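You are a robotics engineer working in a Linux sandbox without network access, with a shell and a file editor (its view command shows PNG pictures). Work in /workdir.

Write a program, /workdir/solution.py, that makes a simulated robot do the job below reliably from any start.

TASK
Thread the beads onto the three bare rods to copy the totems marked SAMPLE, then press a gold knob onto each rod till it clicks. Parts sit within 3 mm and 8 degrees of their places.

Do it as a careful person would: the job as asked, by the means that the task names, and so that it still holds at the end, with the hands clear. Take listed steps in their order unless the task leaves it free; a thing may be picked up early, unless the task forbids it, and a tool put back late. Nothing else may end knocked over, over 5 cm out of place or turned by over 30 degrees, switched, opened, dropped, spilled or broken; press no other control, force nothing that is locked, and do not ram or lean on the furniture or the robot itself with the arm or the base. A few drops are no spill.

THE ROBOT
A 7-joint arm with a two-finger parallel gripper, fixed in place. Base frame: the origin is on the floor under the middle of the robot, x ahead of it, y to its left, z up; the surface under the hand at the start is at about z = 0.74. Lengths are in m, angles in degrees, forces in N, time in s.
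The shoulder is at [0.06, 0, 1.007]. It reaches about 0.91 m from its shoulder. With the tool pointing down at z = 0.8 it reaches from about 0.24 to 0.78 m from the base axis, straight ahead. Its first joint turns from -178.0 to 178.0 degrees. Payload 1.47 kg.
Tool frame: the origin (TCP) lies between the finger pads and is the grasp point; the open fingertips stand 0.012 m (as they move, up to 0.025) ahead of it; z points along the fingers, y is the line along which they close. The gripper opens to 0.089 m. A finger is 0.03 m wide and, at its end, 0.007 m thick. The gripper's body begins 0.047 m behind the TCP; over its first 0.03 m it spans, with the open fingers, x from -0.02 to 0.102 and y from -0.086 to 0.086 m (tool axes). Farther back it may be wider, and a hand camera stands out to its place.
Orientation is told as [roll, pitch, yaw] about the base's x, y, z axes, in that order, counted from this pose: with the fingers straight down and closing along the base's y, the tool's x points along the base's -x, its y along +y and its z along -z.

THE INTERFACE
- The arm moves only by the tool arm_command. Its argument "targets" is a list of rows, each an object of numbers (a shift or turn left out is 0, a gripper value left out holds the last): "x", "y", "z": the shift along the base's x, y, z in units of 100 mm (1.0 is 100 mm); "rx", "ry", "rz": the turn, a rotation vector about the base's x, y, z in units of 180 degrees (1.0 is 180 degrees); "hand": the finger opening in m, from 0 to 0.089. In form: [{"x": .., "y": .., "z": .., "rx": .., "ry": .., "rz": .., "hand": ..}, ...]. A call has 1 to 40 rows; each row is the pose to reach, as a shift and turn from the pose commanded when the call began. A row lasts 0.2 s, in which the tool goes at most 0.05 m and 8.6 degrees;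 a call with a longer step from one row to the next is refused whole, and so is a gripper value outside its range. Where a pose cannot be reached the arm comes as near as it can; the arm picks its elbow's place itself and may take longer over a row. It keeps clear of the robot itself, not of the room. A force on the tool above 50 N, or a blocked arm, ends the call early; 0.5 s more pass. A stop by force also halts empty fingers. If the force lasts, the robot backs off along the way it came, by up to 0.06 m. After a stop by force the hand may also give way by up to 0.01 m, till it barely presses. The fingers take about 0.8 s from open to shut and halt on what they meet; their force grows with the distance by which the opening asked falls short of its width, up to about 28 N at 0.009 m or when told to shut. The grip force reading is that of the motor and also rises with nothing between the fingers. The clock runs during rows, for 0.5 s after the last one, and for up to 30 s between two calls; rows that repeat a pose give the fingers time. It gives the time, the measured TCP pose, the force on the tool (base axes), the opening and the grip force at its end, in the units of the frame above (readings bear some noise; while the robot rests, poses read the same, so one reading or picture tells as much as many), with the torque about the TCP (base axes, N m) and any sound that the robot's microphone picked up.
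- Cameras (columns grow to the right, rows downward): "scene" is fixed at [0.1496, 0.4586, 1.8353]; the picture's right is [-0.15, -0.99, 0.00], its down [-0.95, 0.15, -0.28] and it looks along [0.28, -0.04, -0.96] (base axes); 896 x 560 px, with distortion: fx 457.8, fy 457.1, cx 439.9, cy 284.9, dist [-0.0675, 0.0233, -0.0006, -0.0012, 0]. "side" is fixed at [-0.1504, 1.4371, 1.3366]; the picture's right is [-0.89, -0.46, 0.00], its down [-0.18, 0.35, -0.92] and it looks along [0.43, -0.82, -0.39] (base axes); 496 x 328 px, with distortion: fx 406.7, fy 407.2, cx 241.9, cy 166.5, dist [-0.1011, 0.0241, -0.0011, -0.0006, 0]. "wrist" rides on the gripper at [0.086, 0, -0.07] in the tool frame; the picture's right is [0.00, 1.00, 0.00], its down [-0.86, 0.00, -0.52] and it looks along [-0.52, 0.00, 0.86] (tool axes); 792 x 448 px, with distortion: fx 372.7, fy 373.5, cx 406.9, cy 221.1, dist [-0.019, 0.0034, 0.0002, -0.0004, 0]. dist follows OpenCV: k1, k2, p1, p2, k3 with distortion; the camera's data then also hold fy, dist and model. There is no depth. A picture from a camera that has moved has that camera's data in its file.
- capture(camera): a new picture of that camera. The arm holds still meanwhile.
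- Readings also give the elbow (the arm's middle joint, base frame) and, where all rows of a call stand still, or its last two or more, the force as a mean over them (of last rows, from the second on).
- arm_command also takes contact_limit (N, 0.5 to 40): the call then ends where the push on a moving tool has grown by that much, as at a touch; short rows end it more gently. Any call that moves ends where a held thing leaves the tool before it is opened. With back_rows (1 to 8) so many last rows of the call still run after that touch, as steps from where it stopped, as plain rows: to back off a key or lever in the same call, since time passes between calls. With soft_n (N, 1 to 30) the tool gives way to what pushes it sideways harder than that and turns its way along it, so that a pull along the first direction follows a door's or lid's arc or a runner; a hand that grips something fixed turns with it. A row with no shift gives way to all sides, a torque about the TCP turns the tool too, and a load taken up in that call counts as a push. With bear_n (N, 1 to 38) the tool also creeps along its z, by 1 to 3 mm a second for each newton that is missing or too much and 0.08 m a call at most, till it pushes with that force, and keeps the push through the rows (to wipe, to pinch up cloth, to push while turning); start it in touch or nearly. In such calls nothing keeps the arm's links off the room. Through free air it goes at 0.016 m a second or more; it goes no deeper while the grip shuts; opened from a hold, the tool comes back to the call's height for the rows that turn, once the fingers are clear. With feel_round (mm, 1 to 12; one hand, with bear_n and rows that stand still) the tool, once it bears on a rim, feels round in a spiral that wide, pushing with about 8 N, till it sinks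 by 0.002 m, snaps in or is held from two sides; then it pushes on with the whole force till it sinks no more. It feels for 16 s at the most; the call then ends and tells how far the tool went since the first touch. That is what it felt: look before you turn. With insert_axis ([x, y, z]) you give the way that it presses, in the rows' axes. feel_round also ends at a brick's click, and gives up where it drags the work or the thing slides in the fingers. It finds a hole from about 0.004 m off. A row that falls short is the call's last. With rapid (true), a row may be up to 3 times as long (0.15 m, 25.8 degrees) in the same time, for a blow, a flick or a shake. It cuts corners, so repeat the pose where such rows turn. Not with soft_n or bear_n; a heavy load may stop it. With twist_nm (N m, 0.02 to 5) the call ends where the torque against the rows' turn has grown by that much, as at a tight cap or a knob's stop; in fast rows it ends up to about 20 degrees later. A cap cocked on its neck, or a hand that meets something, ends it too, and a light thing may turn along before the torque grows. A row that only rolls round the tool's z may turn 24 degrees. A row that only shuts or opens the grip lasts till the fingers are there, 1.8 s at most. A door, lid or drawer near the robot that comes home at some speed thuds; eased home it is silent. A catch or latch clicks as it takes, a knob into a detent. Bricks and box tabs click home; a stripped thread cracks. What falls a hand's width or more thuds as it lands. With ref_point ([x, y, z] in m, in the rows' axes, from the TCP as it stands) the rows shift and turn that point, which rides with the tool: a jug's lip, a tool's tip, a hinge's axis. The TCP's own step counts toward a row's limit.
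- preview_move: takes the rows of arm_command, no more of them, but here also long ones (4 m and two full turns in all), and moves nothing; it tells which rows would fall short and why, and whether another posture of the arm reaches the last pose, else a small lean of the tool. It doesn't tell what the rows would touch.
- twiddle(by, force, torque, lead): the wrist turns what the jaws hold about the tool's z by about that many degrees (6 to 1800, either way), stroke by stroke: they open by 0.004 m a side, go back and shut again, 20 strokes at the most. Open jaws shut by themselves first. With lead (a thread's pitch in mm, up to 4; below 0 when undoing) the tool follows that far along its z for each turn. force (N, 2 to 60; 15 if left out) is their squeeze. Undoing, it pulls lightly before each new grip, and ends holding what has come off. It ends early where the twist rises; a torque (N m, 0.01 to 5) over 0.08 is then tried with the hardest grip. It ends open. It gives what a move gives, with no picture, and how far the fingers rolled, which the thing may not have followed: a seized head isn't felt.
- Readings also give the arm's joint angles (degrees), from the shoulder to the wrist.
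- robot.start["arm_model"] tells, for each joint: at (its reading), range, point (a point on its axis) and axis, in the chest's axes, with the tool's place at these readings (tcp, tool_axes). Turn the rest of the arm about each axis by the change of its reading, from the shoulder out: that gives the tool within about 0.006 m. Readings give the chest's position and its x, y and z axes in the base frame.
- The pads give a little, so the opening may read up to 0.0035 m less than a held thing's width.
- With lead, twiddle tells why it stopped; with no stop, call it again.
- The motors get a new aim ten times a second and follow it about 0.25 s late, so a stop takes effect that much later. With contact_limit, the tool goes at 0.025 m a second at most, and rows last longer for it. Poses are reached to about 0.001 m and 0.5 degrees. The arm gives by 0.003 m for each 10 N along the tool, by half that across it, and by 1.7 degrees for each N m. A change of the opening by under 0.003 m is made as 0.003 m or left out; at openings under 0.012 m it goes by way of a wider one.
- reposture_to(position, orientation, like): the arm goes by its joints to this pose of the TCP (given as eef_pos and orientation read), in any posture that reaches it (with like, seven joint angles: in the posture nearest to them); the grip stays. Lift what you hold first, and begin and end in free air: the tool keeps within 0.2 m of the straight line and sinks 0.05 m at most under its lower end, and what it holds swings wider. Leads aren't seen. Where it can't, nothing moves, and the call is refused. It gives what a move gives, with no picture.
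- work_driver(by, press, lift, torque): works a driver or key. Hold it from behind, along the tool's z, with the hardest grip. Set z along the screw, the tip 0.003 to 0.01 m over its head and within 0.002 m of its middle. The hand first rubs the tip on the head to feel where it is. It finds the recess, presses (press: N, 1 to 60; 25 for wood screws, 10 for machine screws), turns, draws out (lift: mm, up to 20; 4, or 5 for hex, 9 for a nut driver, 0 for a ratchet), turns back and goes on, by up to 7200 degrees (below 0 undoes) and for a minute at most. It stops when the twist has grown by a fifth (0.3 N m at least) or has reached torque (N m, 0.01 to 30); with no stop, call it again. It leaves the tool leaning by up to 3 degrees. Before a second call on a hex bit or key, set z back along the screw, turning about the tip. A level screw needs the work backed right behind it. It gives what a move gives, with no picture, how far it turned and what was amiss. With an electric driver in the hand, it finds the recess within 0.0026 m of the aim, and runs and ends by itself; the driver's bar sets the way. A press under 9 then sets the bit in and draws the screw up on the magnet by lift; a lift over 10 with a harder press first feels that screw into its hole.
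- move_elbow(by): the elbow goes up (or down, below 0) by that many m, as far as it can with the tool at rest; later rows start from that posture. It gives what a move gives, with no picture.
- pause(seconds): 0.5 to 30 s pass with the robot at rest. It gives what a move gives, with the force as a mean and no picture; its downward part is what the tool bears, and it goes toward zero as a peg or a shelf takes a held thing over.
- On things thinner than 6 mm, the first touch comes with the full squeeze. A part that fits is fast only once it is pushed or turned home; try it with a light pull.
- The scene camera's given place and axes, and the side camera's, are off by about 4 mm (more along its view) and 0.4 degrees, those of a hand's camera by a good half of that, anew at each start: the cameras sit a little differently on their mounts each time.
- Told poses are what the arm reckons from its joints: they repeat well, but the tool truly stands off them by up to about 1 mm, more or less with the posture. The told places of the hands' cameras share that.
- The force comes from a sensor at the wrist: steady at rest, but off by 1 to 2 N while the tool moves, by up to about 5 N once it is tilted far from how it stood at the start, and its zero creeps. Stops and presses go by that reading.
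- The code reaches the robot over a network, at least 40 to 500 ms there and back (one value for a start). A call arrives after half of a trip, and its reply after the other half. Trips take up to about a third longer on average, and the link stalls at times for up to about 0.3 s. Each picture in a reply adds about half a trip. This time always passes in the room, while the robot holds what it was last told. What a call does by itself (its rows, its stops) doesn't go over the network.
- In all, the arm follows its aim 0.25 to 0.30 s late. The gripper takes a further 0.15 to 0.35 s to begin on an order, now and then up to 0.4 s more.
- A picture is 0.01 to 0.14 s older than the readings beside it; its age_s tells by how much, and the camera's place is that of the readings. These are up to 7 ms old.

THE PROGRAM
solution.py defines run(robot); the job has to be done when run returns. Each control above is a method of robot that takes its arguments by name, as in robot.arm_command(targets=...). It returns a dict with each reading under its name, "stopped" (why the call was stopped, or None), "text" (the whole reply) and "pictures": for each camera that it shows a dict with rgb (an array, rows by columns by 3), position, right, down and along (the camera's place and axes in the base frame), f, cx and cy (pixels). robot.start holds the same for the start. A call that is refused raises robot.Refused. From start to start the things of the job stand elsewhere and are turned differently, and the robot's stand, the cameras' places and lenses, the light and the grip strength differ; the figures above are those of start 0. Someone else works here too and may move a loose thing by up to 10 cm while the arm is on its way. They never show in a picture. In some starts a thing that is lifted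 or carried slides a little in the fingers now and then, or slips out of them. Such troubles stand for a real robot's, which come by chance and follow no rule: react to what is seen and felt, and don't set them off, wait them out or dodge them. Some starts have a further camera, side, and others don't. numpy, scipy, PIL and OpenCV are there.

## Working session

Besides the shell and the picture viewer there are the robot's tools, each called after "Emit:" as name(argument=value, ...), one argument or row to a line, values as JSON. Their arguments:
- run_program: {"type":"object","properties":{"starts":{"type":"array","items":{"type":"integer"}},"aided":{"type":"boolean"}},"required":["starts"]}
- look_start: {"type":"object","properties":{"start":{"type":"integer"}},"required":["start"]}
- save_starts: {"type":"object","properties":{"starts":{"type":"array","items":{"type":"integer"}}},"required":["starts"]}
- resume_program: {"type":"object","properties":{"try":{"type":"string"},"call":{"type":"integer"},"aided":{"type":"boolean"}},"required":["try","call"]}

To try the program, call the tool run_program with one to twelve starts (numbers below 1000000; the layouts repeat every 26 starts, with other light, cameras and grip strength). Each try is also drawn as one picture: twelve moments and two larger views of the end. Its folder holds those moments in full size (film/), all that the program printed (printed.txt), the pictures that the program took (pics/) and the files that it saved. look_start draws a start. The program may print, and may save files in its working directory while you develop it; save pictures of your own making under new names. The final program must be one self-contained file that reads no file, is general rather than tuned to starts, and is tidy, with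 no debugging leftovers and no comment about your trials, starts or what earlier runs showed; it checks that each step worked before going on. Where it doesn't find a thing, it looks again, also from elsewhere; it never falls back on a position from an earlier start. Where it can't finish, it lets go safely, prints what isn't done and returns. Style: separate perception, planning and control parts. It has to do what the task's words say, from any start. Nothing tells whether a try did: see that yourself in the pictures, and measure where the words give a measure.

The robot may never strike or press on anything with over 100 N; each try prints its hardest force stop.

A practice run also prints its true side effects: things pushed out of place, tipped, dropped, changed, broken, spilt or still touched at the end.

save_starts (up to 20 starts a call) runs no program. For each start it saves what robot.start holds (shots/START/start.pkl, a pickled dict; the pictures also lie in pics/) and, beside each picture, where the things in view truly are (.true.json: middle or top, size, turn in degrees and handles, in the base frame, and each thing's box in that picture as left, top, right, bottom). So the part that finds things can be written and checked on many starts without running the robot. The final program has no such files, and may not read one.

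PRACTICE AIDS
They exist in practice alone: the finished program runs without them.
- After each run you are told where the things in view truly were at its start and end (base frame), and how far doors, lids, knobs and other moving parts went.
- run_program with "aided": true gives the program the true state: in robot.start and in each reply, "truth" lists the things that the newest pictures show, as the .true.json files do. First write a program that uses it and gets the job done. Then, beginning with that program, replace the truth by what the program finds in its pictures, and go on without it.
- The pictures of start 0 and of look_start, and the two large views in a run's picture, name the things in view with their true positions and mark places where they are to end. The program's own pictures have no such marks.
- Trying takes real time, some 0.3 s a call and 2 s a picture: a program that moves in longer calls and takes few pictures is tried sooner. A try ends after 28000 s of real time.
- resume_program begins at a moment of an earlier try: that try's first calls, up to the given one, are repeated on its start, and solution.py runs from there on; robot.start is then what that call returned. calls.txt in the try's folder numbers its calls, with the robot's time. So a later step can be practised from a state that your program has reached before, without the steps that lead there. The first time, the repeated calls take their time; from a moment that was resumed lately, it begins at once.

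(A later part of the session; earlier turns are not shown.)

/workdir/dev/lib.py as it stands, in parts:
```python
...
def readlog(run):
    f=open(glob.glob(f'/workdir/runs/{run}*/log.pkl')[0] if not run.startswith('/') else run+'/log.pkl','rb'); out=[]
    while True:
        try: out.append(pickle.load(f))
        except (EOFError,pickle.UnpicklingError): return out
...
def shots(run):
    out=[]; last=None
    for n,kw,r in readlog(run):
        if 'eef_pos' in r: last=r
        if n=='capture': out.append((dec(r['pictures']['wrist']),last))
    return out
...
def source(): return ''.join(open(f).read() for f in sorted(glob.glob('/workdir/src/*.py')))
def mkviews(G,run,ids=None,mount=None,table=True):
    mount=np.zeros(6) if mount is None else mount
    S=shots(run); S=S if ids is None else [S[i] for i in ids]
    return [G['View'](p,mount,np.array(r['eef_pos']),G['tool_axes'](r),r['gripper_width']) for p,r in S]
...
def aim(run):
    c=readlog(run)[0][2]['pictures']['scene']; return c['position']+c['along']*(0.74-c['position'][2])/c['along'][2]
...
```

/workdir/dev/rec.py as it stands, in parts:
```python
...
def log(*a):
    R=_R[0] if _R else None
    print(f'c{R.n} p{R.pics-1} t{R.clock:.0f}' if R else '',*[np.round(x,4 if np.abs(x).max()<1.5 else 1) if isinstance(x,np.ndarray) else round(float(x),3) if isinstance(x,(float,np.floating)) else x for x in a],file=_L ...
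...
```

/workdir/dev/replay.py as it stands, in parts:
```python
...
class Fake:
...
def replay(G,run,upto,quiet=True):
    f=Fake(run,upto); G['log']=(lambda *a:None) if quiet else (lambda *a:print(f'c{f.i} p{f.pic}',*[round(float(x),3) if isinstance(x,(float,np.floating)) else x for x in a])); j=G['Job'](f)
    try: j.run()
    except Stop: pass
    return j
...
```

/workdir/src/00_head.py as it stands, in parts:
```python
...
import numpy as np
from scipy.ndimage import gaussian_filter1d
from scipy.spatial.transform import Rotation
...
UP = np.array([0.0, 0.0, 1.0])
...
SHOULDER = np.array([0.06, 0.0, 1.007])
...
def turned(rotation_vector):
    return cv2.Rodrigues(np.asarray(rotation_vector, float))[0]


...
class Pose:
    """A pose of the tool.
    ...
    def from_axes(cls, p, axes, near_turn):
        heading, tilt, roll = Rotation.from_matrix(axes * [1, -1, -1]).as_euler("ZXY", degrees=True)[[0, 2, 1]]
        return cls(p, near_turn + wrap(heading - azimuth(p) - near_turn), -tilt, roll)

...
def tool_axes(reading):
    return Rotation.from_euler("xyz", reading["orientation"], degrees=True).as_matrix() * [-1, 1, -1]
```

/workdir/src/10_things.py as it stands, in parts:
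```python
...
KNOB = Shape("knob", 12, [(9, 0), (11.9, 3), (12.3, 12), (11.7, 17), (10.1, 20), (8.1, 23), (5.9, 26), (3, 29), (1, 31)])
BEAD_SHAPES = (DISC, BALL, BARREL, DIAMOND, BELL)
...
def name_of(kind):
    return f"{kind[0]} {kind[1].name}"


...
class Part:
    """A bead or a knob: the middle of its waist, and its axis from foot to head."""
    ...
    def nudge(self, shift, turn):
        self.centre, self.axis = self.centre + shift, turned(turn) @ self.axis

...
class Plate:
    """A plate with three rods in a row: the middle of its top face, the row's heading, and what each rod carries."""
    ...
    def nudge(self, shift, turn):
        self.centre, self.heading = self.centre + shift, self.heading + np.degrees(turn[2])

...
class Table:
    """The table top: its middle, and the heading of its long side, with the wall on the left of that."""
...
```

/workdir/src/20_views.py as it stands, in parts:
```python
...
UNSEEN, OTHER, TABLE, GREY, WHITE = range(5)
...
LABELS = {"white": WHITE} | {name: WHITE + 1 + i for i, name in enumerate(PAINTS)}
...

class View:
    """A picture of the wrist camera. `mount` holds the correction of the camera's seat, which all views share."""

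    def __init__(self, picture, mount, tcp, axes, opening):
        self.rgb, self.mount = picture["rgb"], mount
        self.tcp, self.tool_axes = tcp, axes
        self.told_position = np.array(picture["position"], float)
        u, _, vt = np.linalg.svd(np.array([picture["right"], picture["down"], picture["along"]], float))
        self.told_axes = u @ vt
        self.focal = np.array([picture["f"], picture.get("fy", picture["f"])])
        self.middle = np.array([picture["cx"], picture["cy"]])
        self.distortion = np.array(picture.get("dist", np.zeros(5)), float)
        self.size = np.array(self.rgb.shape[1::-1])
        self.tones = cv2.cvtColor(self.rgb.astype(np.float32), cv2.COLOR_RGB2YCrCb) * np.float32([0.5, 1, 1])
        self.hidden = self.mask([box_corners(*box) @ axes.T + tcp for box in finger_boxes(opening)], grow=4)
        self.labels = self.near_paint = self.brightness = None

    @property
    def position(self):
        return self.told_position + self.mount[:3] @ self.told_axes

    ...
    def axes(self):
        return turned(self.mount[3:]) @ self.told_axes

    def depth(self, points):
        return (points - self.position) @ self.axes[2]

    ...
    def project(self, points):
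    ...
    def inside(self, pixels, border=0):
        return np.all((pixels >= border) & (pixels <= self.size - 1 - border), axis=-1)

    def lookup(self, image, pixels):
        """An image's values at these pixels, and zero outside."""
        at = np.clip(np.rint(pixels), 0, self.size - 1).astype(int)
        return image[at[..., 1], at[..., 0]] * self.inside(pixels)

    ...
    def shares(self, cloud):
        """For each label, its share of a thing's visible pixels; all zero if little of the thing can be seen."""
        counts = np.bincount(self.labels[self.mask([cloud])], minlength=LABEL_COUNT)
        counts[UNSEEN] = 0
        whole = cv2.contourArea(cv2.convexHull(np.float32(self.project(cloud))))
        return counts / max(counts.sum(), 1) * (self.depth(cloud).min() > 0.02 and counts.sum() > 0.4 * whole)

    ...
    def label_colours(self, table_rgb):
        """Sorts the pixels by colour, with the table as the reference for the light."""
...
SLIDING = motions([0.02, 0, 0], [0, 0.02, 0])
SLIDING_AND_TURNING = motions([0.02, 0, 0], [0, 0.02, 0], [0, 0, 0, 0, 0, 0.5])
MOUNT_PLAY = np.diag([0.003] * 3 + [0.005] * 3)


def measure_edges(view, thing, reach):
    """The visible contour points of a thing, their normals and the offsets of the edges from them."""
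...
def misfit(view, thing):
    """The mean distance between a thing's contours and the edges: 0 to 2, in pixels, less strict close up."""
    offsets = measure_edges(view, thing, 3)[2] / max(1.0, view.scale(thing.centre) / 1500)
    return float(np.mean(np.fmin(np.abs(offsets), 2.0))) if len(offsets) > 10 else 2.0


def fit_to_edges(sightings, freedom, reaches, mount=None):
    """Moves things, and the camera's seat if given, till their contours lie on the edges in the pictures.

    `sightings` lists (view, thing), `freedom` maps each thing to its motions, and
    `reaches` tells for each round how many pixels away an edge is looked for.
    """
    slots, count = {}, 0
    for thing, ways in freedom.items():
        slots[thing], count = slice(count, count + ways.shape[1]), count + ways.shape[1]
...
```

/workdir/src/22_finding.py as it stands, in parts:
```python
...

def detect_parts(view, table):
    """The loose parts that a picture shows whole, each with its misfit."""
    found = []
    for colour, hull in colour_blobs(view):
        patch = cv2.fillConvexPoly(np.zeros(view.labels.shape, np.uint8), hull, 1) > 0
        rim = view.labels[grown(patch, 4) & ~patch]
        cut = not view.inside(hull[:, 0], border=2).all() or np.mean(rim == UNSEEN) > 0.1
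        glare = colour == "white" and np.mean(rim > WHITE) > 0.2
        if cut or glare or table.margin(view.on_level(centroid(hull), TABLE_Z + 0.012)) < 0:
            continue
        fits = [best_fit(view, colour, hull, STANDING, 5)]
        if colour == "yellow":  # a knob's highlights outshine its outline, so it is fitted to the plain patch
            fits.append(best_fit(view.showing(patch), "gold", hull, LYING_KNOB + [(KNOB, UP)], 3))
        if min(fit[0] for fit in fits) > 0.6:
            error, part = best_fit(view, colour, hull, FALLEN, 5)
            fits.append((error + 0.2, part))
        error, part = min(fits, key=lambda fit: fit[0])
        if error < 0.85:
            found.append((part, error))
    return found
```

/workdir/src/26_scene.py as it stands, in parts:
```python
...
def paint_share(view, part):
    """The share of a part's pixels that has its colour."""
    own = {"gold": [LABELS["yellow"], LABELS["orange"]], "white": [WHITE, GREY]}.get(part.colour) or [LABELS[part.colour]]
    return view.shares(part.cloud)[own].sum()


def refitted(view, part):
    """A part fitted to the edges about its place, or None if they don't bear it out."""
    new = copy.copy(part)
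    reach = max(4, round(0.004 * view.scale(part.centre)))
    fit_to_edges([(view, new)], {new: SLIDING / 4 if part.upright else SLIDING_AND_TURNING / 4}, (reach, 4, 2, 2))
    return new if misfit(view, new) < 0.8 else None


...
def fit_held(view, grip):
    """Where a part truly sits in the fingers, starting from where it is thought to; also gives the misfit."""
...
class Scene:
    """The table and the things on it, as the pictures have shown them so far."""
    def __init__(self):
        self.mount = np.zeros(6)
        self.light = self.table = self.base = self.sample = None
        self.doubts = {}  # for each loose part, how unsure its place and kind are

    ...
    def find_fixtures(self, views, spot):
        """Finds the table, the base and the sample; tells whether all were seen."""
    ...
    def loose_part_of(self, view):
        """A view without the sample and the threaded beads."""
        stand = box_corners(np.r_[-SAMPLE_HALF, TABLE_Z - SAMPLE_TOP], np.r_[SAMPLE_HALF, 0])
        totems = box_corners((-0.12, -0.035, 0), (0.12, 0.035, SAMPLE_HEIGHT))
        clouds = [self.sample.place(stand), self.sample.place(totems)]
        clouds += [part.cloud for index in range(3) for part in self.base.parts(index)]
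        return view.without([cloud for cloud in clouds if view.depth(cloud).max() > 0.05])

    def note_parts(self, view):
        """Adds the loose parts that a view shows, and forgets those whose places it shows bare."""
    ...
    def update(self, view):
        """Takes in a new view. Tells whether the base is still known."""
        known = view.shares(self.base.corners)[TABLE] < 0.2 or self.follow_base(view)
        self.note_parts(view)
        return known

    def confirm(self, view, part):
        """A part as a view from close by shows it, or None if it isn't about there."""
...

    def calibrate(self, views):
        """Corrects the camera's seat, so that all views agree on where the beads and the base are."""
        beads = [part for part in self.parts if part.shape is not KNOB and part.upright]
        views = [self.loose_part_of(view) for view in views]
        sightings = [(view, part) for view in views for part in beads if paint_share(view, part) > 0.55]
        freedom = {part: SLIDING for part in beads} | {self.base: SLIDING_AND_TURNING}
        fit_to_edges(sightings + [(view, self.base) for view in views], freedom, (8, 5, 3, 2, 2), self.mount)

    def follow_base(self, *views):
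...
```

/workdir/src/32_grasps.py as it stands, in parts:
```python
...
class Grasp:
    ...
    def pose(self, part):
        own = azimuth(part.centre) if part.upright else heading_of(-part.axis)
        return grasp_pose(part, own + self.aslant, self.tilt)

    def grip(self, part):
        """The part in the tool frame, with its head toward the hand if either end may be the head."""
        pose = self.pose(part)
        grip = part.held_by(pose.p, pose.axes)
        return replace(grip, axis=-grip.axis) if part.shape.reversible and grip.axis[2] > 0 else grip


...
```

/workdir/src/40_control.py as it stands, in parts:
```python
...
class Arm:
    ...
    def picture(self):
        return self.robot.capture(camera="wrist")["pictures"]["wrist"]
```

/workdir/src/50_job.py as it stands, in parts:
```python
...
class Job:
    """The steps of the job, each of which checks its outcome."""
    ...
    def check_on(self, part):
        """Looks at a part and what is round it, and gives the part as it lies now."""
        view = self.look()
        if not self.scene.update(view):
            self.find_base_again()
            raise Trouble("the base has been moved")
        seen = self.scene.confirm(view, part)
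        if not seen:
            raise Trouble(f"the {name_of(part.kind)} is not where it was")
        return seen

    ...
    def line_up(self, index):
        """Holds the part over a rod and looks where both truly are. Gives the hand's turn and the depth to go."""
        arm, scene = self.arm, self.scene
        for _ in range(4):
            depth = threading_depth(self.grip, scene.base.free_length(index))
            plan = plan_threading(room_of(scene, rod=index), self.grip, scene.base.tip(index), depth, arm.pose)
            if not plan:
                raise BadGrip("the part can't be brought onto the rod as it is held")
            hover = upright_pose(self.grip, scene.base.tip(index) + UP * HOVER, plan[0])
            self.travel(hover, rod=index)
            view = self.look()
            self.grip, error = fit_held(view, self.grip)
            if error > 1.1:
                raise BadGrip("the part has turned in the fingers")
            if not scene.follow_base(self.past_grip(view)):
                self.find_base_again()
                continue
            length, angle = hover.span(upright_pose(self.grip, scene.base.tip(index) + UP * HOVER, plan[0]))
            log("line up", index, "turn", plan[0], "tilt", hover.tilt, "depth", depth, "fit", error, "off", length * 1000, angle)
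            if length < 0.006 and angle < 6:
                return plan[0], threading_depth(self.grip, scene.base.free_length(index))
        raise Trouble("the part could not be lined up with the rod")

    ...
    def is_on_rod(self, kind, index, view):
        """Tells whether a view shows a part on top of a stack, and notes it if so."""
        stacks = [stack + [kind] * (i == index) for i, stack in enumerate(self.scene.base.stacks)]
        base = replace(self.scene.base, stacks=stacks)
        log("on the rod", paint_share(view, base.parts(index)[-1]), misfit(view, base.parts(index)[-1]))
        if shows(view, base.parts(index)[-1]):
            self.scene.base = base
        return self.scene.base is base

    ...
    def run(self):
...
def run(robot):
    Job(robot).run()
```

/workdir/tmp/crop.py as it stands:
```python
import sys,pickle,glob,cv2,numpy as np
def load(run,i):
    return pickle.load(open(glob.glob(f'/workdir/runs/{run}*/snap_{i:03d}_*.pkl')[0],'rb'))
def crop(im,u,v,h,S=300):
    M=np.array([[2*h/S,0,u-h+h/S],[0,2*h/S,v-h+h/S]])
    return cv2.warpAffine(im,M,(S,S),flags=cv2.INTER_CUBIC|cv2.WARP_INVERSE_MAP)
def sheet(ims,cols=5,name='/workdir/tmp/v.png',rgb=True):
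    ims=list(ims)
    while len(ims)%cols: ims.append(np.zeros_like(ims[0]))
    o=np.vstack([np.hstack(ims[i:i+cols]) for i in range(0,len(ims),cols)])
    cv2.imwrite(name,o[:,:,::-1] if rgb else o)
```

```bash
cd /workdir && cat > tmp/a.py <<'E'
import sys; sys.path.insert(0,'dev')
from lib import *
import replay
G={}; src=source().replace('self.grip, error = fit_held(view, self.grip)','old=self.grip; self.grip, error = fit_held(view, self.grip); log("HELD",name_of(old.kind),"dxyz",np.round((self.grip.centre-old.centre)*1000,1),"foot",np.round((self.grip.foot-old.foot)*1000,1),"dpitch",np.round(np.degrees(self.grip.axis-old.axis)[:2],1))')
exec(src,G)
import io,contextlib
b=io.StringIO()
with contextlib.redirect_stdout(b): j=replay.replay(G,'015_start47',530,quiet=False)
for l in b.getvalue().split('\n'):
    if 'HELD' in l: print('\n',l,end='')
    if 'sunk' in l: print(' ->',' '.join(l.split()[3:]),end='')
E
time python3 tmp/a.py
```

```text
 c41 p13 HELD green bell dxyz [-0.8  0.6 -0.8] foot [-0.9  0.6 -0.8] dpitch [0.4 0.2] -> True 60.215 [ 0.0302 -0.1382 0.1 ]
 c57 p17 HELD white ball dxyz [-1.1  0.7  0.8] foot [-0.5  0.7  0.8] dpitch [-2.1  0.1] -> True 59.706 [-3.5092 0.8281 1.8 ]
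 c73 p21 HELD pink disc dxyz [-0.7  1.  -0.2] foot [-0.7  0.9 -0.2] dpitch [-0.   0.6] -> True 60.042 [0.1382 0.0302 0. ]
 c89 p25 HELD yellow barrel dxyz [ 0.1  0.8 -0.4] foot [-0.   0.8 -0.4] dpitch [0.3 0. ] -> True 60.181 [-0.0953 0.0304 0.3 ]
 c105 p29 HELD blue diamond dxyz [-1.1  0.9 -0.2] foot [-1.1  0.9 -0.2] dpitch [0.1 0.1] -> True 35.895 [-3.486 1.0477 1.9 ]
 c121 p33 HELD blue bell dxyz [-0.6  0.7 -0.2] foot [-0.6  0.7 -0.2] dpitch [0.9 0.2] -> False 2.275 [-0.1111 -0.0875 0. ]
 c126 p34 HELD blue bell dxyz [ 2.6 -0.2 -1.8] foot [ 1.7 -0.2 -1.9] dpitch [10.5  0.1]
 c129 p35 HELD blue bell dxyz [-1.1 -0.   1.1] foot [-1.8  0.   0.9] dpitch [ 7.9 -0.6]
 c131 p36 HELD blue bell dxyz [-0.9 -0.2  1. ] foot [-1.  -0.2  1. ] dpitch [ 0.7 -0.3] -> False 1.613 [-0.0994 0.0113 0.4 ]
 c136 p37 HELD blue bell dxyz [-0.5  0.3  0.7] foot [-0.7  0.3  0.6] dpitch [ 2.  -0.1] -> True 60.887 [0.1109 0.0877 0.2 ]
 c152 p41 HELD yellow disc dxyz [-0.7  0.7  0.2] foot [-0.7  0.7  0.2] dpitch [0.1 0. ] -> True 59.066 [-2.9501 -0.2587 3. ]
 c168 p45 HELD red ball dxyz [-1.3  0.7  0.9] foot [-0.7  0.6  0.9] dpitch [-1.9  0.4] -> True 59.311 [-3.7921 1.149 1.7 ]
 c211 p58 HELD white disc dxyz [ 0.2  0.4 -0.3] foot [ 0.2  0.4 -0.3] dpitch [0.1 0.1] -> False 2.734 [-0.3213 -0.1636 0. ]
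 c216 p59 HELD white disc dxyz [0.3 0.2 0.4] foot [0.2 0.3 0.4] dpitch [ 1.3 -0. ] -> True 60.483 [-0.0878 0.1109 0.3 ]
 c232 p63 HELD green barrel dxyz [-0.6  0.5 -0.2] foot [-0.6  0.5 -0.2] dpitch [ 0.1 -0. ] -> True 59.989 [-0.0116 -0.0993 0.1 ]
 c248 p67 HELD pink diamond dxyz [-0.7  0.5  0.2] foot [-0.7  0.6  0.2] dpitch [ 0.2 -0.1] -> True 47.646 [-3.3064 -0.7193 2.3 ]
 c264 p71 HELD blue disc dxyz [-0.9  0.5  0.1] foot [-0.9  0.5  0.1] dpitch [-0.1  0.4] -> False 3.637 [-0.1745 0.2226 -0.3 ]
 c269 p72 HELD blue disc dxyz [ 0.1 -0.  -0.4] foot [-0.8 -0.1 -0.4] dpitch [8.5 0.3]
 c271 p73 HELD blue disc dxyz [-0.4  0.1  0.7] foot [-0.5  0.1  0.7] dpitch [0.6 0.3] -> False 4.745 [-0.7069 -0.0156 0.3 ]
 c276 p74 HELD blue disc dxyz [ 0.1 -0.2 -0.2] foot [-0.4 -0.2 -0.3] dpitch [4.7 0.3] -> True 22.397 [0.3097 0.064 0.1 ]
 c382 p113 HELD orange bell dxyz [-0.7  0.1 -0.3] foot [-0.7  0.1 -0.3] dpitch [0.1 0.1] -> False 2.55 [-0.9155 -0.9284 0.9 ]
 c387 p114 HELD orange bell dxyz [-0.2 -0.2  0.4] foot [-0.2 -0.2  0.4] dpitch [ 0.2 -0.1] -> True 59.962 [-0.1526 0.1292 0.1 ]
 c404 p118 HELD blue barrel dxyz [-0.7  0.1  0.3] foot [-0.6  0.1  0.3] dpitch [-0.5 -0. ] -> True 59.255 [-3.4469 -0.3588 1.6 ]
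 c421 p122 HELD white diamond dxyz [-0.5 -0.1 -0.4] foot [-0.5 -0.2 -0.4] dpitch [-0.2  0.4] -> True 59.937 [ 0.0763 -0.0646 0. ]
 c437 p126 HELD green disc dxyz [-1.3  0.   0.5] foot [-1.2  0.   0.5] dpitch [-0.4  0. ] -> False 3.212 [-0.1167 -0.2939 0.1 ]
 c442 p127 HELD green disc dxyz [ 0.2 -0.  -0.3] foot [-0.1 -0.  -0.3] dpitch [ 2.2 -0.1] -> True 56.133 [-0.0119 0.1409 0.1 ]
 c458 p131 HELD yellow ball dxyz [-1.8  0.1 -0.9] foot [-2.3  0.1 -0.9] dpitch [1.8 0.1] -> False 3.924 [ 0.0118 -0.1409 -0.1 ]
 c463 p132 HELD yellow ball dxyz [ 0.9 -0.3 -0.8] foot [ 1.3 -0.3 -0.8] dpitch [-1.5  0.1] -> False 11.945 [ 2.5333 -0.5591 -1.3 ]
 c522 p142 HELD gold knob dxyz [ 1.   0.2 -1.5] foot [ 1.2  0.2 -1.7] dpitch [-0.6 -0. ] -> True 5.774 [0.4723 0.1642 0.2 ]
real	2m28.708s
user	2m16.763s
sys	0m0.952s
```

```bash
cd /workdir && cat > dev/state.py <<'E'

def dump_state(j):
    P=lambda p:(p.colour,p.shape.name,p.centre,p.axis); L=lambda b:(b.centre,b.heading,[[(c,s.name) for c,s in st] for st in b.stacks],b.rod_lengths); s=j.scene; a=j.arm
    return dict(mount=s.mount.copy(),light=s.light,table=(s.table.centre,s.table.heading),base=L(s.base),sample=L(s.sample),parts=[(P(p),d) for p,d in s.doubts.items()],
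                grip=P(j.grip) if j.grip else None,tilt=j.tilt_at_pick,workplace=j.workplace,turn=a.pose.turn,bias=getattr(j,'bias',None))
def load_state(robot,d):
    SH={s.name:s for s in (*BEAD_SHAPES,KNOB)}; P=lambda t:Part(t[0],SH[t[1]],t[2],t[3]); L=lambda t:Plate(t[0],t[1],[[(c,SH[s]) for c,s in st] for st in t[2]],t[3])
    if 'scene' not in (robot.start.get('pictures') or {}): robot.start['pictures']={'scene':dict(position=np.array(d['workplace'])+UP,along=-UP)}
    j=Job(robot); s=j.scene; s.mount[:]=d['mount']; s.light=d['light']; s.table=Table(*d['table']); s.base=L(d['base']); s.sample=L(d['sample']); s.doubts={P(p):x for p,x in d['parts']}
    j.grip=P(d['grip']) if d['grip'] else None; j.tilt_at_pick=d['tilt']; j.workplace=d['workplace']
    j.arm.pose=Pose.from_axes(j.arm.position,j.arm.axes,d['turn'])
    if d.get('bias') is not None: j.bias=d['bias']
    return j
E
mkdir -p states; cat > tmp/a.py <<'E'
import sys; sys.path.insert(0,'dev')
from lib import *
import replay
G={}; src=source()+open('dev/state.py').read()
src=src.replace("        seen = self.scene.confirm(view, part)\n","        seen = self.scene.confirm(view, part)\n        if seen: log('SEEN',name_of(part.kind),np.round((seen.centre-part.centre)@view.tool_axes*1000,1)[:2])\n")
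exec(src,G)
f=replay.Fake('015_start47',530); j=G['Job'](f)
def log(*a):
    if a[0]=='SEEN': print(f.i,*a[1:],end=' | ')
    if a[0] in('line up','gripped','on the rod','pick'): pickle.dump(G['dump_state'](j),open(f'states/015_{f.i}.pkl','wb'))
G['log']=log
try: j.run()
except replay.Stop: pass
E
time python3 tmp/a.py; ls states | wc -l
```

```text
32 green bell [ 0.2 -0. ] | 34 green bell [-0.9 -0.3] | 48 white ball [-0.   0.6] | 50 white ball [-0.6 -0.2] | 64 pink disc [0.1 0.5] | 66 pink disc [-0.9 -0.3] | 80 yellow barrel [-1.  0.] | 82 yellow barrel [-0.6 -0.1] | 96 blue diamond [ 0.3 -0.2] | 98 blue diamond [-0.8  0.2] | 112 blue bell [ 1.1 -0.7] | 114 blue bell [-0.7 -0.7] | 143 yellow disc [-0.7  0.7] | 145 yellow disc [-0.6 -0.3] | 159 red ball [ 0.8 -1.4] | 161 red ball [-0.5 -0.1] | 175 white disc [-0.1 -0.5] | 177 white disc [-0.4 -0.1] | 202 white disc [-0.2 -0.2] | 204 white disc [-0.6 -0.4] | 223 green barrel [0.3 0.2] | 225 green barrel [ 0.2 -0.4] | 239 pink diamond [0. 1.] | 241 pink diamond [-0.8 -0. ] | 255 blue disc [-0.1  1.1] | 257 blue disc [-0.8 -0.3] | 304 orange bell [0.4 0.5] | 327 orange bell [-0.4  0.3] | 350 orange bell [-0.2  0.6] | 373 orange bell [-0.1  0.7] | 375 orange bell [-0.9  0. ] | 395 blue barrel [-0.5  0.1] | 397 blue barrel [-0.1 -0.3] | 412 white diamond [ 0.3 -0.4] | 414 white diamond [-0.8 -0. ] | 428 green disc [-0.1  0.6] | 430 green disc [-0.6 -0.3] | 449 yellow ball [ 0.2 -0.8] | 451 yellow ball [-0.4 -0.3] | 470 gold knob [ 0.2 -0.1] | 472 gold knob [-0.2 -0.4] | 484 gold knob [-0.4  0.2] | 486 gold knob [-0.3 -0.6] | 498 gold knob [-0.1 -0. ] | 500 gold knob [-0.7 -0.2] | 513 gold knob [0.1 0.7] | 515 gold knob [-0.2  0.8] | 78
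real	2m16.258s
user	2m14.684s
sys	0m0.843s
```

```bash
cd /workdir && cat > tmp/cal.py <<'E'
import sys; sys.path.insert(0,'dev')
from lib import *
import copy
G={}; exec(source()+open('dev/state.py').read(),G); globals().update({k:v for k,v in G.items() if not k.startswith('__') and k not in('source',)})
d=pickle.load(open('states/015_30.pkl','rb')); SH={s.name:s for s in (*BEAD_SHAPES,KNOB)}
parts=[Part(t[0],SH[t[1]],t[2],t[3]) for t,_ in d['parts'] if t[1]!='knob']
S=shots('015'); V=mkviews(G,'015',mount=d['mount'])
obs=[]
for i,v in enumerate(V[:133]):
    v.label_colours(d['light'])
    for k,p in enumerate(parts):
        if v.inside(v.project(p.cloud),4).all() and v.depth(p.centre)>0.05 and paint_share(v,p)>0.6 and not v.lookup(v.hidden,v.project(p.cloud)).any():
            n=refitted(v,p)
            if n and misfit(v,n)<0.45 and np.linalg.norm(n.centre-p.centre)<0.004: obs.append((i,k,n.centre))
pickle.dump((obs,[(v.position,v.axes,v.tcp,v.tool_axes,S[i][1]['joint angles']) for i,v in enumerate(V)],readlog('015')[0][2]['arm_model']),open('tmp/cal.pkl','wb'))
print(len(obs)); print(readlog('015')[0][2]['arm_model'])
E
time python3 tmp/cal.py
```

```text
309
{'at': [-32.3, -20.1, 5.17, 121.37, 1.73, 78.5, 152.29], 'range': [[-175.0, 175.0], [-116.0, 118.0], [-175.0, 175.0], [-3.0, 181.0], [-175.0, 175.0], [-95.0, 178.0], [-175.0, 175.0]], 'point': [[0.06, 0.0, 0.0], [0.06, 0.0, 0.0], [-0.0251, 0.0538, 0.2752], [0.0189, 0.0316, 0.2931], [0.3306, -0.13, 0.3018], [0.3306, -0.13, 0.3018], [0.398, -0.1657, 0.205]], 'axis': [[0.0, 0.0, 1.0], [0.5344, 0.8452, 0.0], [-0.2905, 0.1837, 0.9391], [0.4607, 0.887, -0.031], [0.8673, -0.4573, -0.1966], [0.4662, 0.8847, -0.0014], [0.0019, -0.0026, -1.0]], 'slides': [False, False, False, False, False, False, False], 'tcp': [0.3983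, -0.1661, 0.0552], 'tool_axes': [[-1.0, 0.0013, -0.0019], [0.0013, 1.0, -0.0026], [0.0019, -0.0026, -1.0]]}
real	0m25.948s
user	0m20.603s
sys	0m2.557s
```

```bash
cd /workdir && cat > tmp/cal2.py <<'E'
import pickle,numpy as np,cv2
np.set_printoptions(suppress=True,precision=2,linewidth=160)
obs,W,M=pickle.load(open('tmp/cal.pkl','rb'))
R=lambda v:cv2.Rodrigues(np.asarray(v,float))[0]
def joints(q):
    P=np.array(M['point'])+[0,0,1.007]; A=np.array(M['axis'],float)
    for j in range(7):
        r=R(A[j]*np.radians(q[j]-M['at'][j])); P[j+1:]=(P[j+1:]-P[j])@r.T+P[j]; A[j+1:]=A[j+1:]@r.T
    return P,A
def rows(i,c,model):
    pos,ax,tcp,T,q=W[i]; ray=c-pos; D=np.linalg.norm(ray); u=ray/D
    e1=np.cross(u,ax[1]); e1/=np.linalg.norm(e1); e2=np.cross(u,e1); E=np.array([e1,e2])*373/D   # px
    cols=[ax[k]*0.003 for k in range(3)]+[np.cross(ax[k],ray)*0.005 for k in range(3)]
    out=(tcp-[0.06,0,0])*[1,1,0]; out/=np.linalg.norm(out); left=np.cross([0,0,1],out)
    if 'pitch' in model: cols+=[np.cross(left,c-tcp)*0.005]
    if 'roll' in model: cols+=[np.cross(out,c-tcp)*0.005]
    if 'z' in model: cols+=[np.array([0,0,0.001])]
    if 'r' in model: cols+=[out*0.001]
    if 'joints' in model:
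        P,A=joints(q); cols+=[np.cross(A[j],c-P[j])*0.002 for j in range(7)]
    return E,E@np.array(cols).T
K=max(o[1] for o in obs)+1; C=np.array([np.median([o[2] for o in obs if o[1]==k],axis=0) for k in range(K)])
for model in ('none','pitch','pitch roll','pitch roll z r','joints','joints z'):
  for upto in (11,200):
    Js=[];b=[];use=[]
    for i,k,c in obs:
        E,J=rows(i,c,model.split()); Jp=np.zeros((2,2*K)); Jp[:,2*k:2*k+2]=-E[:,:2]*0.02; Js.append(np.c_[Jp,J]); b.append(-E@(c-C[k])); use+=[i<upto]*2
    J=np.vstack(Js); b=np.concatenate(b); use=np.array(use); w=use*1.0
    for it in range(4):
        x=np.linalg.solve((J.T*w)@J/0.3**2+np.eye(J.shape[1]),(J.T*w)@b/0.3**2); r=b-J@x; w=use/(1+(r/0.5)**2)
    close=np.repeat([W[i][2][2]<0.86 for i,k,c in obs],2)
    print(f'{model:16s}',upto,'rms px',round(np.sqrt(np.mean(r[use]**2)),2),'close',r[close].reshape(-1,2).mean(0),r[close].reshape(-1,2).std(0),x[2*K:])
E
python3 tmp/cal2.py
```

```text
none             11 rms px 0.24 close [0.3  1.17] [1.49 0.74] [ 0.05 -0.12  0.07 -0.14 -0.06 -0.02]
none             200 rms px 0.32 close [-0.17  0.23] [0.59 0.43] [-0.07 -0.07  0.14 -0.39  0.01 -0.12]
pitch            11 rms px 0.17 close [0.19 0.42] [1.16 0.76] [ 0.06  0.19  0.32  0.43 -0.07 -0.03  0.92]
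pitch            200 rms px 0.25 close [-0.1   0.06] [0.4  0.41] [-0.01  0.21  0.25  0.43 -0.06 -0.1   0.97]
pitch roll       11 rms px 0.12 close [0.91 0.64] [0.97 0.68] [-0.1   0.23  0.32  0.43  0.21 -0.3   0.85  0.5 ]
pitch roll       200 rms px 0.23 close [0.   0.07] [0.38 0.4 ] [-0.19  0.22  0.24  0.44  0.28 -0.2   0.96  0.35]
pitch roll z r   11 rms px 0.12 close [0.91 0.89] [0.96 0.65] [-0.1   0.19  0.36  0.41  0.21 -0.3   0.82  0.5   0.25  0.03]
pitch roll z r   200 rms px 0.22 close [0.02 0.07] [0.4  0.39] [-0.21  0.42  0.19  0.7   0.29 -0.21  1.27  0.37 -0.1   0.78]
joints           11 rms px 0.12 close [0.68 0.4 ] [0.87 0.85] [ 0.04  0.11  0.11  0.11  0.05 -0.05  0.    0.16 -0.48  0.54  0.3   1.06 -0.02]
joints           200 rms px 0.19 close [0.03 0.02] [0.16 0.32] [-0.07  0.03  0.06  0.07  0.16 -0.12 -0.02  0.24  0.02 -0.24  0.59  1.68 -0.1 ]
joints z         11 rms px 0.12 close [0.68 0.4 ] [0.87 0.85] [ 0.04  0.11  0.11  0.11  0.05 -0.05 -0.    0.    0.16 -0.48  0.54  0.3   1.06 -0.02]
joints z         200 rms px 0.18 close [ 0.03 -0.01] [0.15 0.33] [-0.07  0.16 -0.    0.18  0.18 -0.11 -0.57 -0.01 -0.04  0.01 -0.25  0.62  1.87 -0.1 ]
```

```bash
cd /workdir && mkdir -p old && cp -r src old/src015 && python3 - <<'E'
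import re
def sub(f,a,b,n=1):
    s=open(f).read(); assert s.count(a)>=1,(f,a); open(f,'w').write(s.replace(a,b) if n==0 else s.replace(a,b,n))
f='src/20_views.py'
sub(f,'''class View:
    """A picture of the wrist camera. `mount` holds the correction of the camera's seat, which all views share."""

    def __init__(self, picture, mount, tcp, axes, opening):
        self.rgb, self.mount = picture["rgb"], mount
        self.tcp, self.tool_axes = tcp, axes
        self.told_position = np.array(picture["position"], float)
        u, _, vt = np.linalg.svd(np.array([picture["right"], picture["down"], picture["along"]], float))
        self.told_axes = u @ vt
''','''class Calibration:
    """How far the seven joints and the camera's seat are off their told values, in units of what is likely."""
    JOINT_PLAY, SEAT_PLAY, AIM_PLAY = 0.0025, 0.003, 0.005  # rad, m, rad

    def __init__(self, arm_model):
        self.model = arm_model
        self.errors, self.certainty = np.zeros(13), np.eye(13)

    def effects(self, joint_angles, point, camera_axes=np.zeros((3, 3))):
        """The shift of a point of the hand, and the turn, that each error causes."""
        points, axes = np.array(self.model["point"]), np.array(self.model["axis"])
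        points += SHOULDER - points[0]
        for j, change in enumerate(np.radians(np.subtract(joint_angles, self.model["at"]))):
            turn = turned(axes[j] * change).T
            points[j:], axes[j:] = (points[j:] - points[j]) @ turn + points[j], axes[j:] @ turn
        seat = np.kron(np.diag([self.SEAT_PLAY, self.AIM_PLAY]), camera_axes)
        return np.r_[np.c_[np.cross(axes, point - points), axes] * self.JOINT_PLAY, seat].T


class View:
    """A picture of the wrist camera. Its place follows the calibration, also when that is bettered later."""

    def __init__(self, picture, calibration, joint_angles, tcp, axes, opening):
        self.rgb, self.calibration = picture["rgb"], calibration
        self.tcp, self.tool_axes = tcp, axes
        self.told_position = np.array(picture["position"], float)
        u, _, vt = np.linalg.svd(np.array([picture["right"], picture["down"], picture["along"]], float))
        self.told_axes = u @ vt
        self.effects = calibration.effects(joint_angles, self.told_position, self.told_axes)
''')
sub(f,'return self.told_position + self.mount[:3] @ self.told_axes','return self.told_position + self.effects[:3] @ self.calibration.errors')
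sub(f,'return turned(self.mount[3:]) @ self.told_axes','return self.told_axes @ turned(self.effects[3:] @ self.calibration.errors).T')
sub(f,'MOUNT_PLAY = np.diag([0.003] * 3 + [0.005] * 3)\n','')
s=open(f).read(); s=s[:s.index('def fit_to_edges')]+'''def fit_to_edges(sightings, freedom, reaches, calibration=None):
    """Moves things, and betters the calibration if given, till their contours lie on the edges in the pictures.

    `sightings` lists (view, thing), `freedom` maps each thing to its motions, and
    `reaches` tells for each round how many pixels away an edge is looked for.
    """
    slots, count = {}, 0
    for thing, ways in freedom.items():
        slots[thing], count = slice(count, count + ways.shape[1]), count + ways.shape[1]
    prior = block_diag(np.eye(count), calibration.certainty) if calibration else np.eye(count)
    moved = np.zeros(len(prior))
    for reach in reaches:
        slopes, gaps = [], []
        for view, thing in sightings:
            points, normals, offsets = measure_edges(view, thing, reach)
            points, normals, offsets = (values[~np.isnan(offsets)] for values in (points, normals, offsets))
            local = (points - view.position) @ view.axes.T
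            pull = normals * view.focal / local[:, 2:]
            pull = np.c_[pull, -(pull * local[:, :2]).sum(axis=1) / local[:, 2]] @ view.axes
            slope = np.zeros((len(points), len(moved)))
            slope[:, slots[thing]] = np.c_[pull, np.cross(points - thing.centre, pull)] @ freedom[thing]
            if calibration:
                slope[:, count:] = -np.c_[pull, np.cross(points - view.position, pull)] @ view.effects
            slopes.append(slope)
            gaps.append(offsets)
        slopes, gaps, step = np.concatenate(slopes), np.concatenate(gaps), np.zeros(len(moved))
        for tolerance in np.maximum(0.4, reach / np.array([1.5, 3.0, 5.0, 5.0])):
            weighted = slopes.T / (1 + ((gaps - slopes @ step) / tolerance) ** 2) / max(1.5, reach / 2) ** 2
            certainty = weighted @ slopes + prior
            step = np.linalg.solve(certainty, weighted @ gaps - prior @ moved)
        moved += step
        for thing, ways in freedom.items():
            thing.nudge(*np.split(ways @ step[slots[thing]], 2))
        if calibration:
            calibration.errors += step[count:]
    if calibration:
        calibration.certainty = np.linalg.inv(np.linalg.inv(certainty)[count:, count:])
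'''
open(f,'w').write(s)
sub('src/00_head.py','from scipy.ndimage','from scipy.linalg import block_diag\nfrom scipy.ndimage')
f='src/22_finding.py'
sub(f,'''        if error < 0.85:
            found.append((part, error))
''','''        if error < 0.85 and (part.shape is KNOB or colour == "white" or main_paint(view, part) == LABELS[colour]):
            found.append((part, error))
''')
sub(f,'''def detect_parts(''','''def main_paint(view, part):
    return WHITE + 1 + view.shares(part.cloud)[WHITE + 1:].argmax()


def detect_parts(''')
f='src/26_scene.py'
sub(f,'''        self.mount = np.zeros(6)
''','')
sub(f,'''    def calibrate(self, views):
        """Corrects the camera's seat, so that all views agree on where the beads and the base are."""
        beads = [part for part in self.parts if part.shape is not KNOB and part.upright]
        views = [self.loose_part_of(view) for view in views]
        sightings = [(view, part) for view in views for part in beads if paint_share(view, part) > 0.55]
        freedom = {part: SLIDING for part in beads} | {self.base: SLIDING_AND_TURNING}
        fit_to_edges(sightings + [(view, self.base) for view in views], freedom, (8, 5, 3, 2, 2), self.mount)
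''','''    def calibrate(self, views, reaches):
        """Betters the calibration, so that these views agree on where the beads are."""
        views, sightings = [self.loose_part_of(view) for view in views], []
        for part in self.parts:
            showing = [view for view in views if view.inside(view.project(part.cloud)).all() and paint_share(view, part) > 0.55]
            if part.shape is not KNOB and part.upright and len(showing) > 1:
                sightings += [(view, part) for view in showing]
        if sightings:
            fit_to_edges(sightings, {part: SLIDING for _, part in sightings}, reaches, views[0].calibration)
''')
E
cat > tmp/a.py <<'E'
import sys; sys.path.insert(0,'dev')
from lib import *
G={}; exec(source()+open('dev/state.py').read(),G); globals().update({k:v for k,v in G.items() if not k.startswith('__') and k not in('source',)})
L=readlog('015'); S=shots('015'); cal=Calibration(L[0][2]['arm_model'])
def mk(i):
    p,r=S[i]; tcp=np.array(r['eef_pos']); e=cal.effects(r['joint angles'],tcp)@cal.errors
    v=View(p,cal,r['joint angles'],tcp+e[:3],turned(e[3:])@tool_axes(r),r['gripper_width'])
    if sc.light is not None: v.label_colours(sc.light)
    return v
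sc=Scene(); V=[mk(i) for i in range(7)]; sc.find_fixtures(V,aim('015')); V+=[mk(i) for i in range(7,10)]
for v in V: sc.note_parts(v)
t=time.time(); sc.calibrate(V,(8,5,3,2,2)); print(time.time()-t,cal.errors.round(2))
for a in (11,15,19,23,27,31,39,43):
    v1,v2=mk(a),mk(a+1); p=min(sc.parts,key=lambda p:np.linalg.norm((p.centre-v2.tcp)[:2]))
    p1,p2=refitted(v1,p),refitted(v2,p); before=(p2.centre-p1.centre)@v2.tool_axes*1000
    sc.update(v1); sc.update(v2); sc.calibrate([v1,v2],(3,2)); v1,v2=mk(a),mk(a+1)
    p1,p2=refitted(v1,p),refitted(v2,p); print(name_of(p.kind),before.round(2)[:2],((p2.centre-p1.centre)@v2.tool_axes*1000).round(2)[:2],cal.errors.round(2),((v2.tcp-S[a+1][1]['eef_pos'])*1000).round(1))
E
python3 tmp/a.py
```

```text
0.9828965663909912 [ 0.    0.28 -0.53 -0.42  0.16  1.23 -0.1  -0.13 -0.17  0.57 -0.54  0.93  0.31]
green bell [-0.41 -0.07] [-0.25 -0.16] [ 0.01  0.4  -0.6  -0.7   0.05  1.4  -0.08 -0.13 -0.24  0.58 -0.61  0.93  0.35] [-0.2 -0.1  0.1]
white ball [ 0.08 -0.1 ] [ 0.09 -0.09] [ 0.01  0.41 -0.57 -0.77  0.06  1.44 -0.08 -0.12 -0.25  0.58 -0.61  0.92  0.35] [-0.4 -0.4  0. ]
pink disc [-0.17 -0.2 ] [-0.15 -0.19] [ 0.01  0.39 -0.53 -0.79  0.08  1.47 -0.08 -0.12 -0.26  0.59 -0.62  0.92  0.34] [-0.2  0.   0.2]
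yellow barrel [ 0.15 -0.12] [ 0.12 -0.1 ] [ 0.01  0.36 -0.53 -0.79  0.1   1.47 -0.08 -0.12 -0.26  0.59 -0.62  0.92  0.34] [-0.3 -0.7 -0. ]
blue diamond [-0.07  0.02] [-0.06  0.02] [ 0.01  0.36 -0.53 -0.82  0.1   1.49 -0.08 -0.12 -0.26  0.59 -0.62  0.93  0.34] [-0.1 -0.3  0.1]
blue bell [-0.   -0.31] [-0.   -0.29] [ 0.01  0.35 -0.51 -0.83  0.11  1.51 -0.08 -0.12 -0.26  0.59 -0.62  0.92  0.33] [ 0.3 -0.4  0.1]
yellow disc [-0.08 -0.47] [-0.08 -0.34] [-0.02  0.36 -0.29 -0.82  0.18  1.52 -0.08 -0.11 -0.26  0.59 -0.61  0.91  0.3 ] [-0.5 -0.3 -0.2]
red ball [0.14 0.16] [0.15 0.15] [-0.02  0.35 -0.27 -0.83  0.18  1.53 -0.08 -0.11 -0.25  0.59 -0.6   0.91  0.3 ] [ 0.1 -0.6 -0. ]
```

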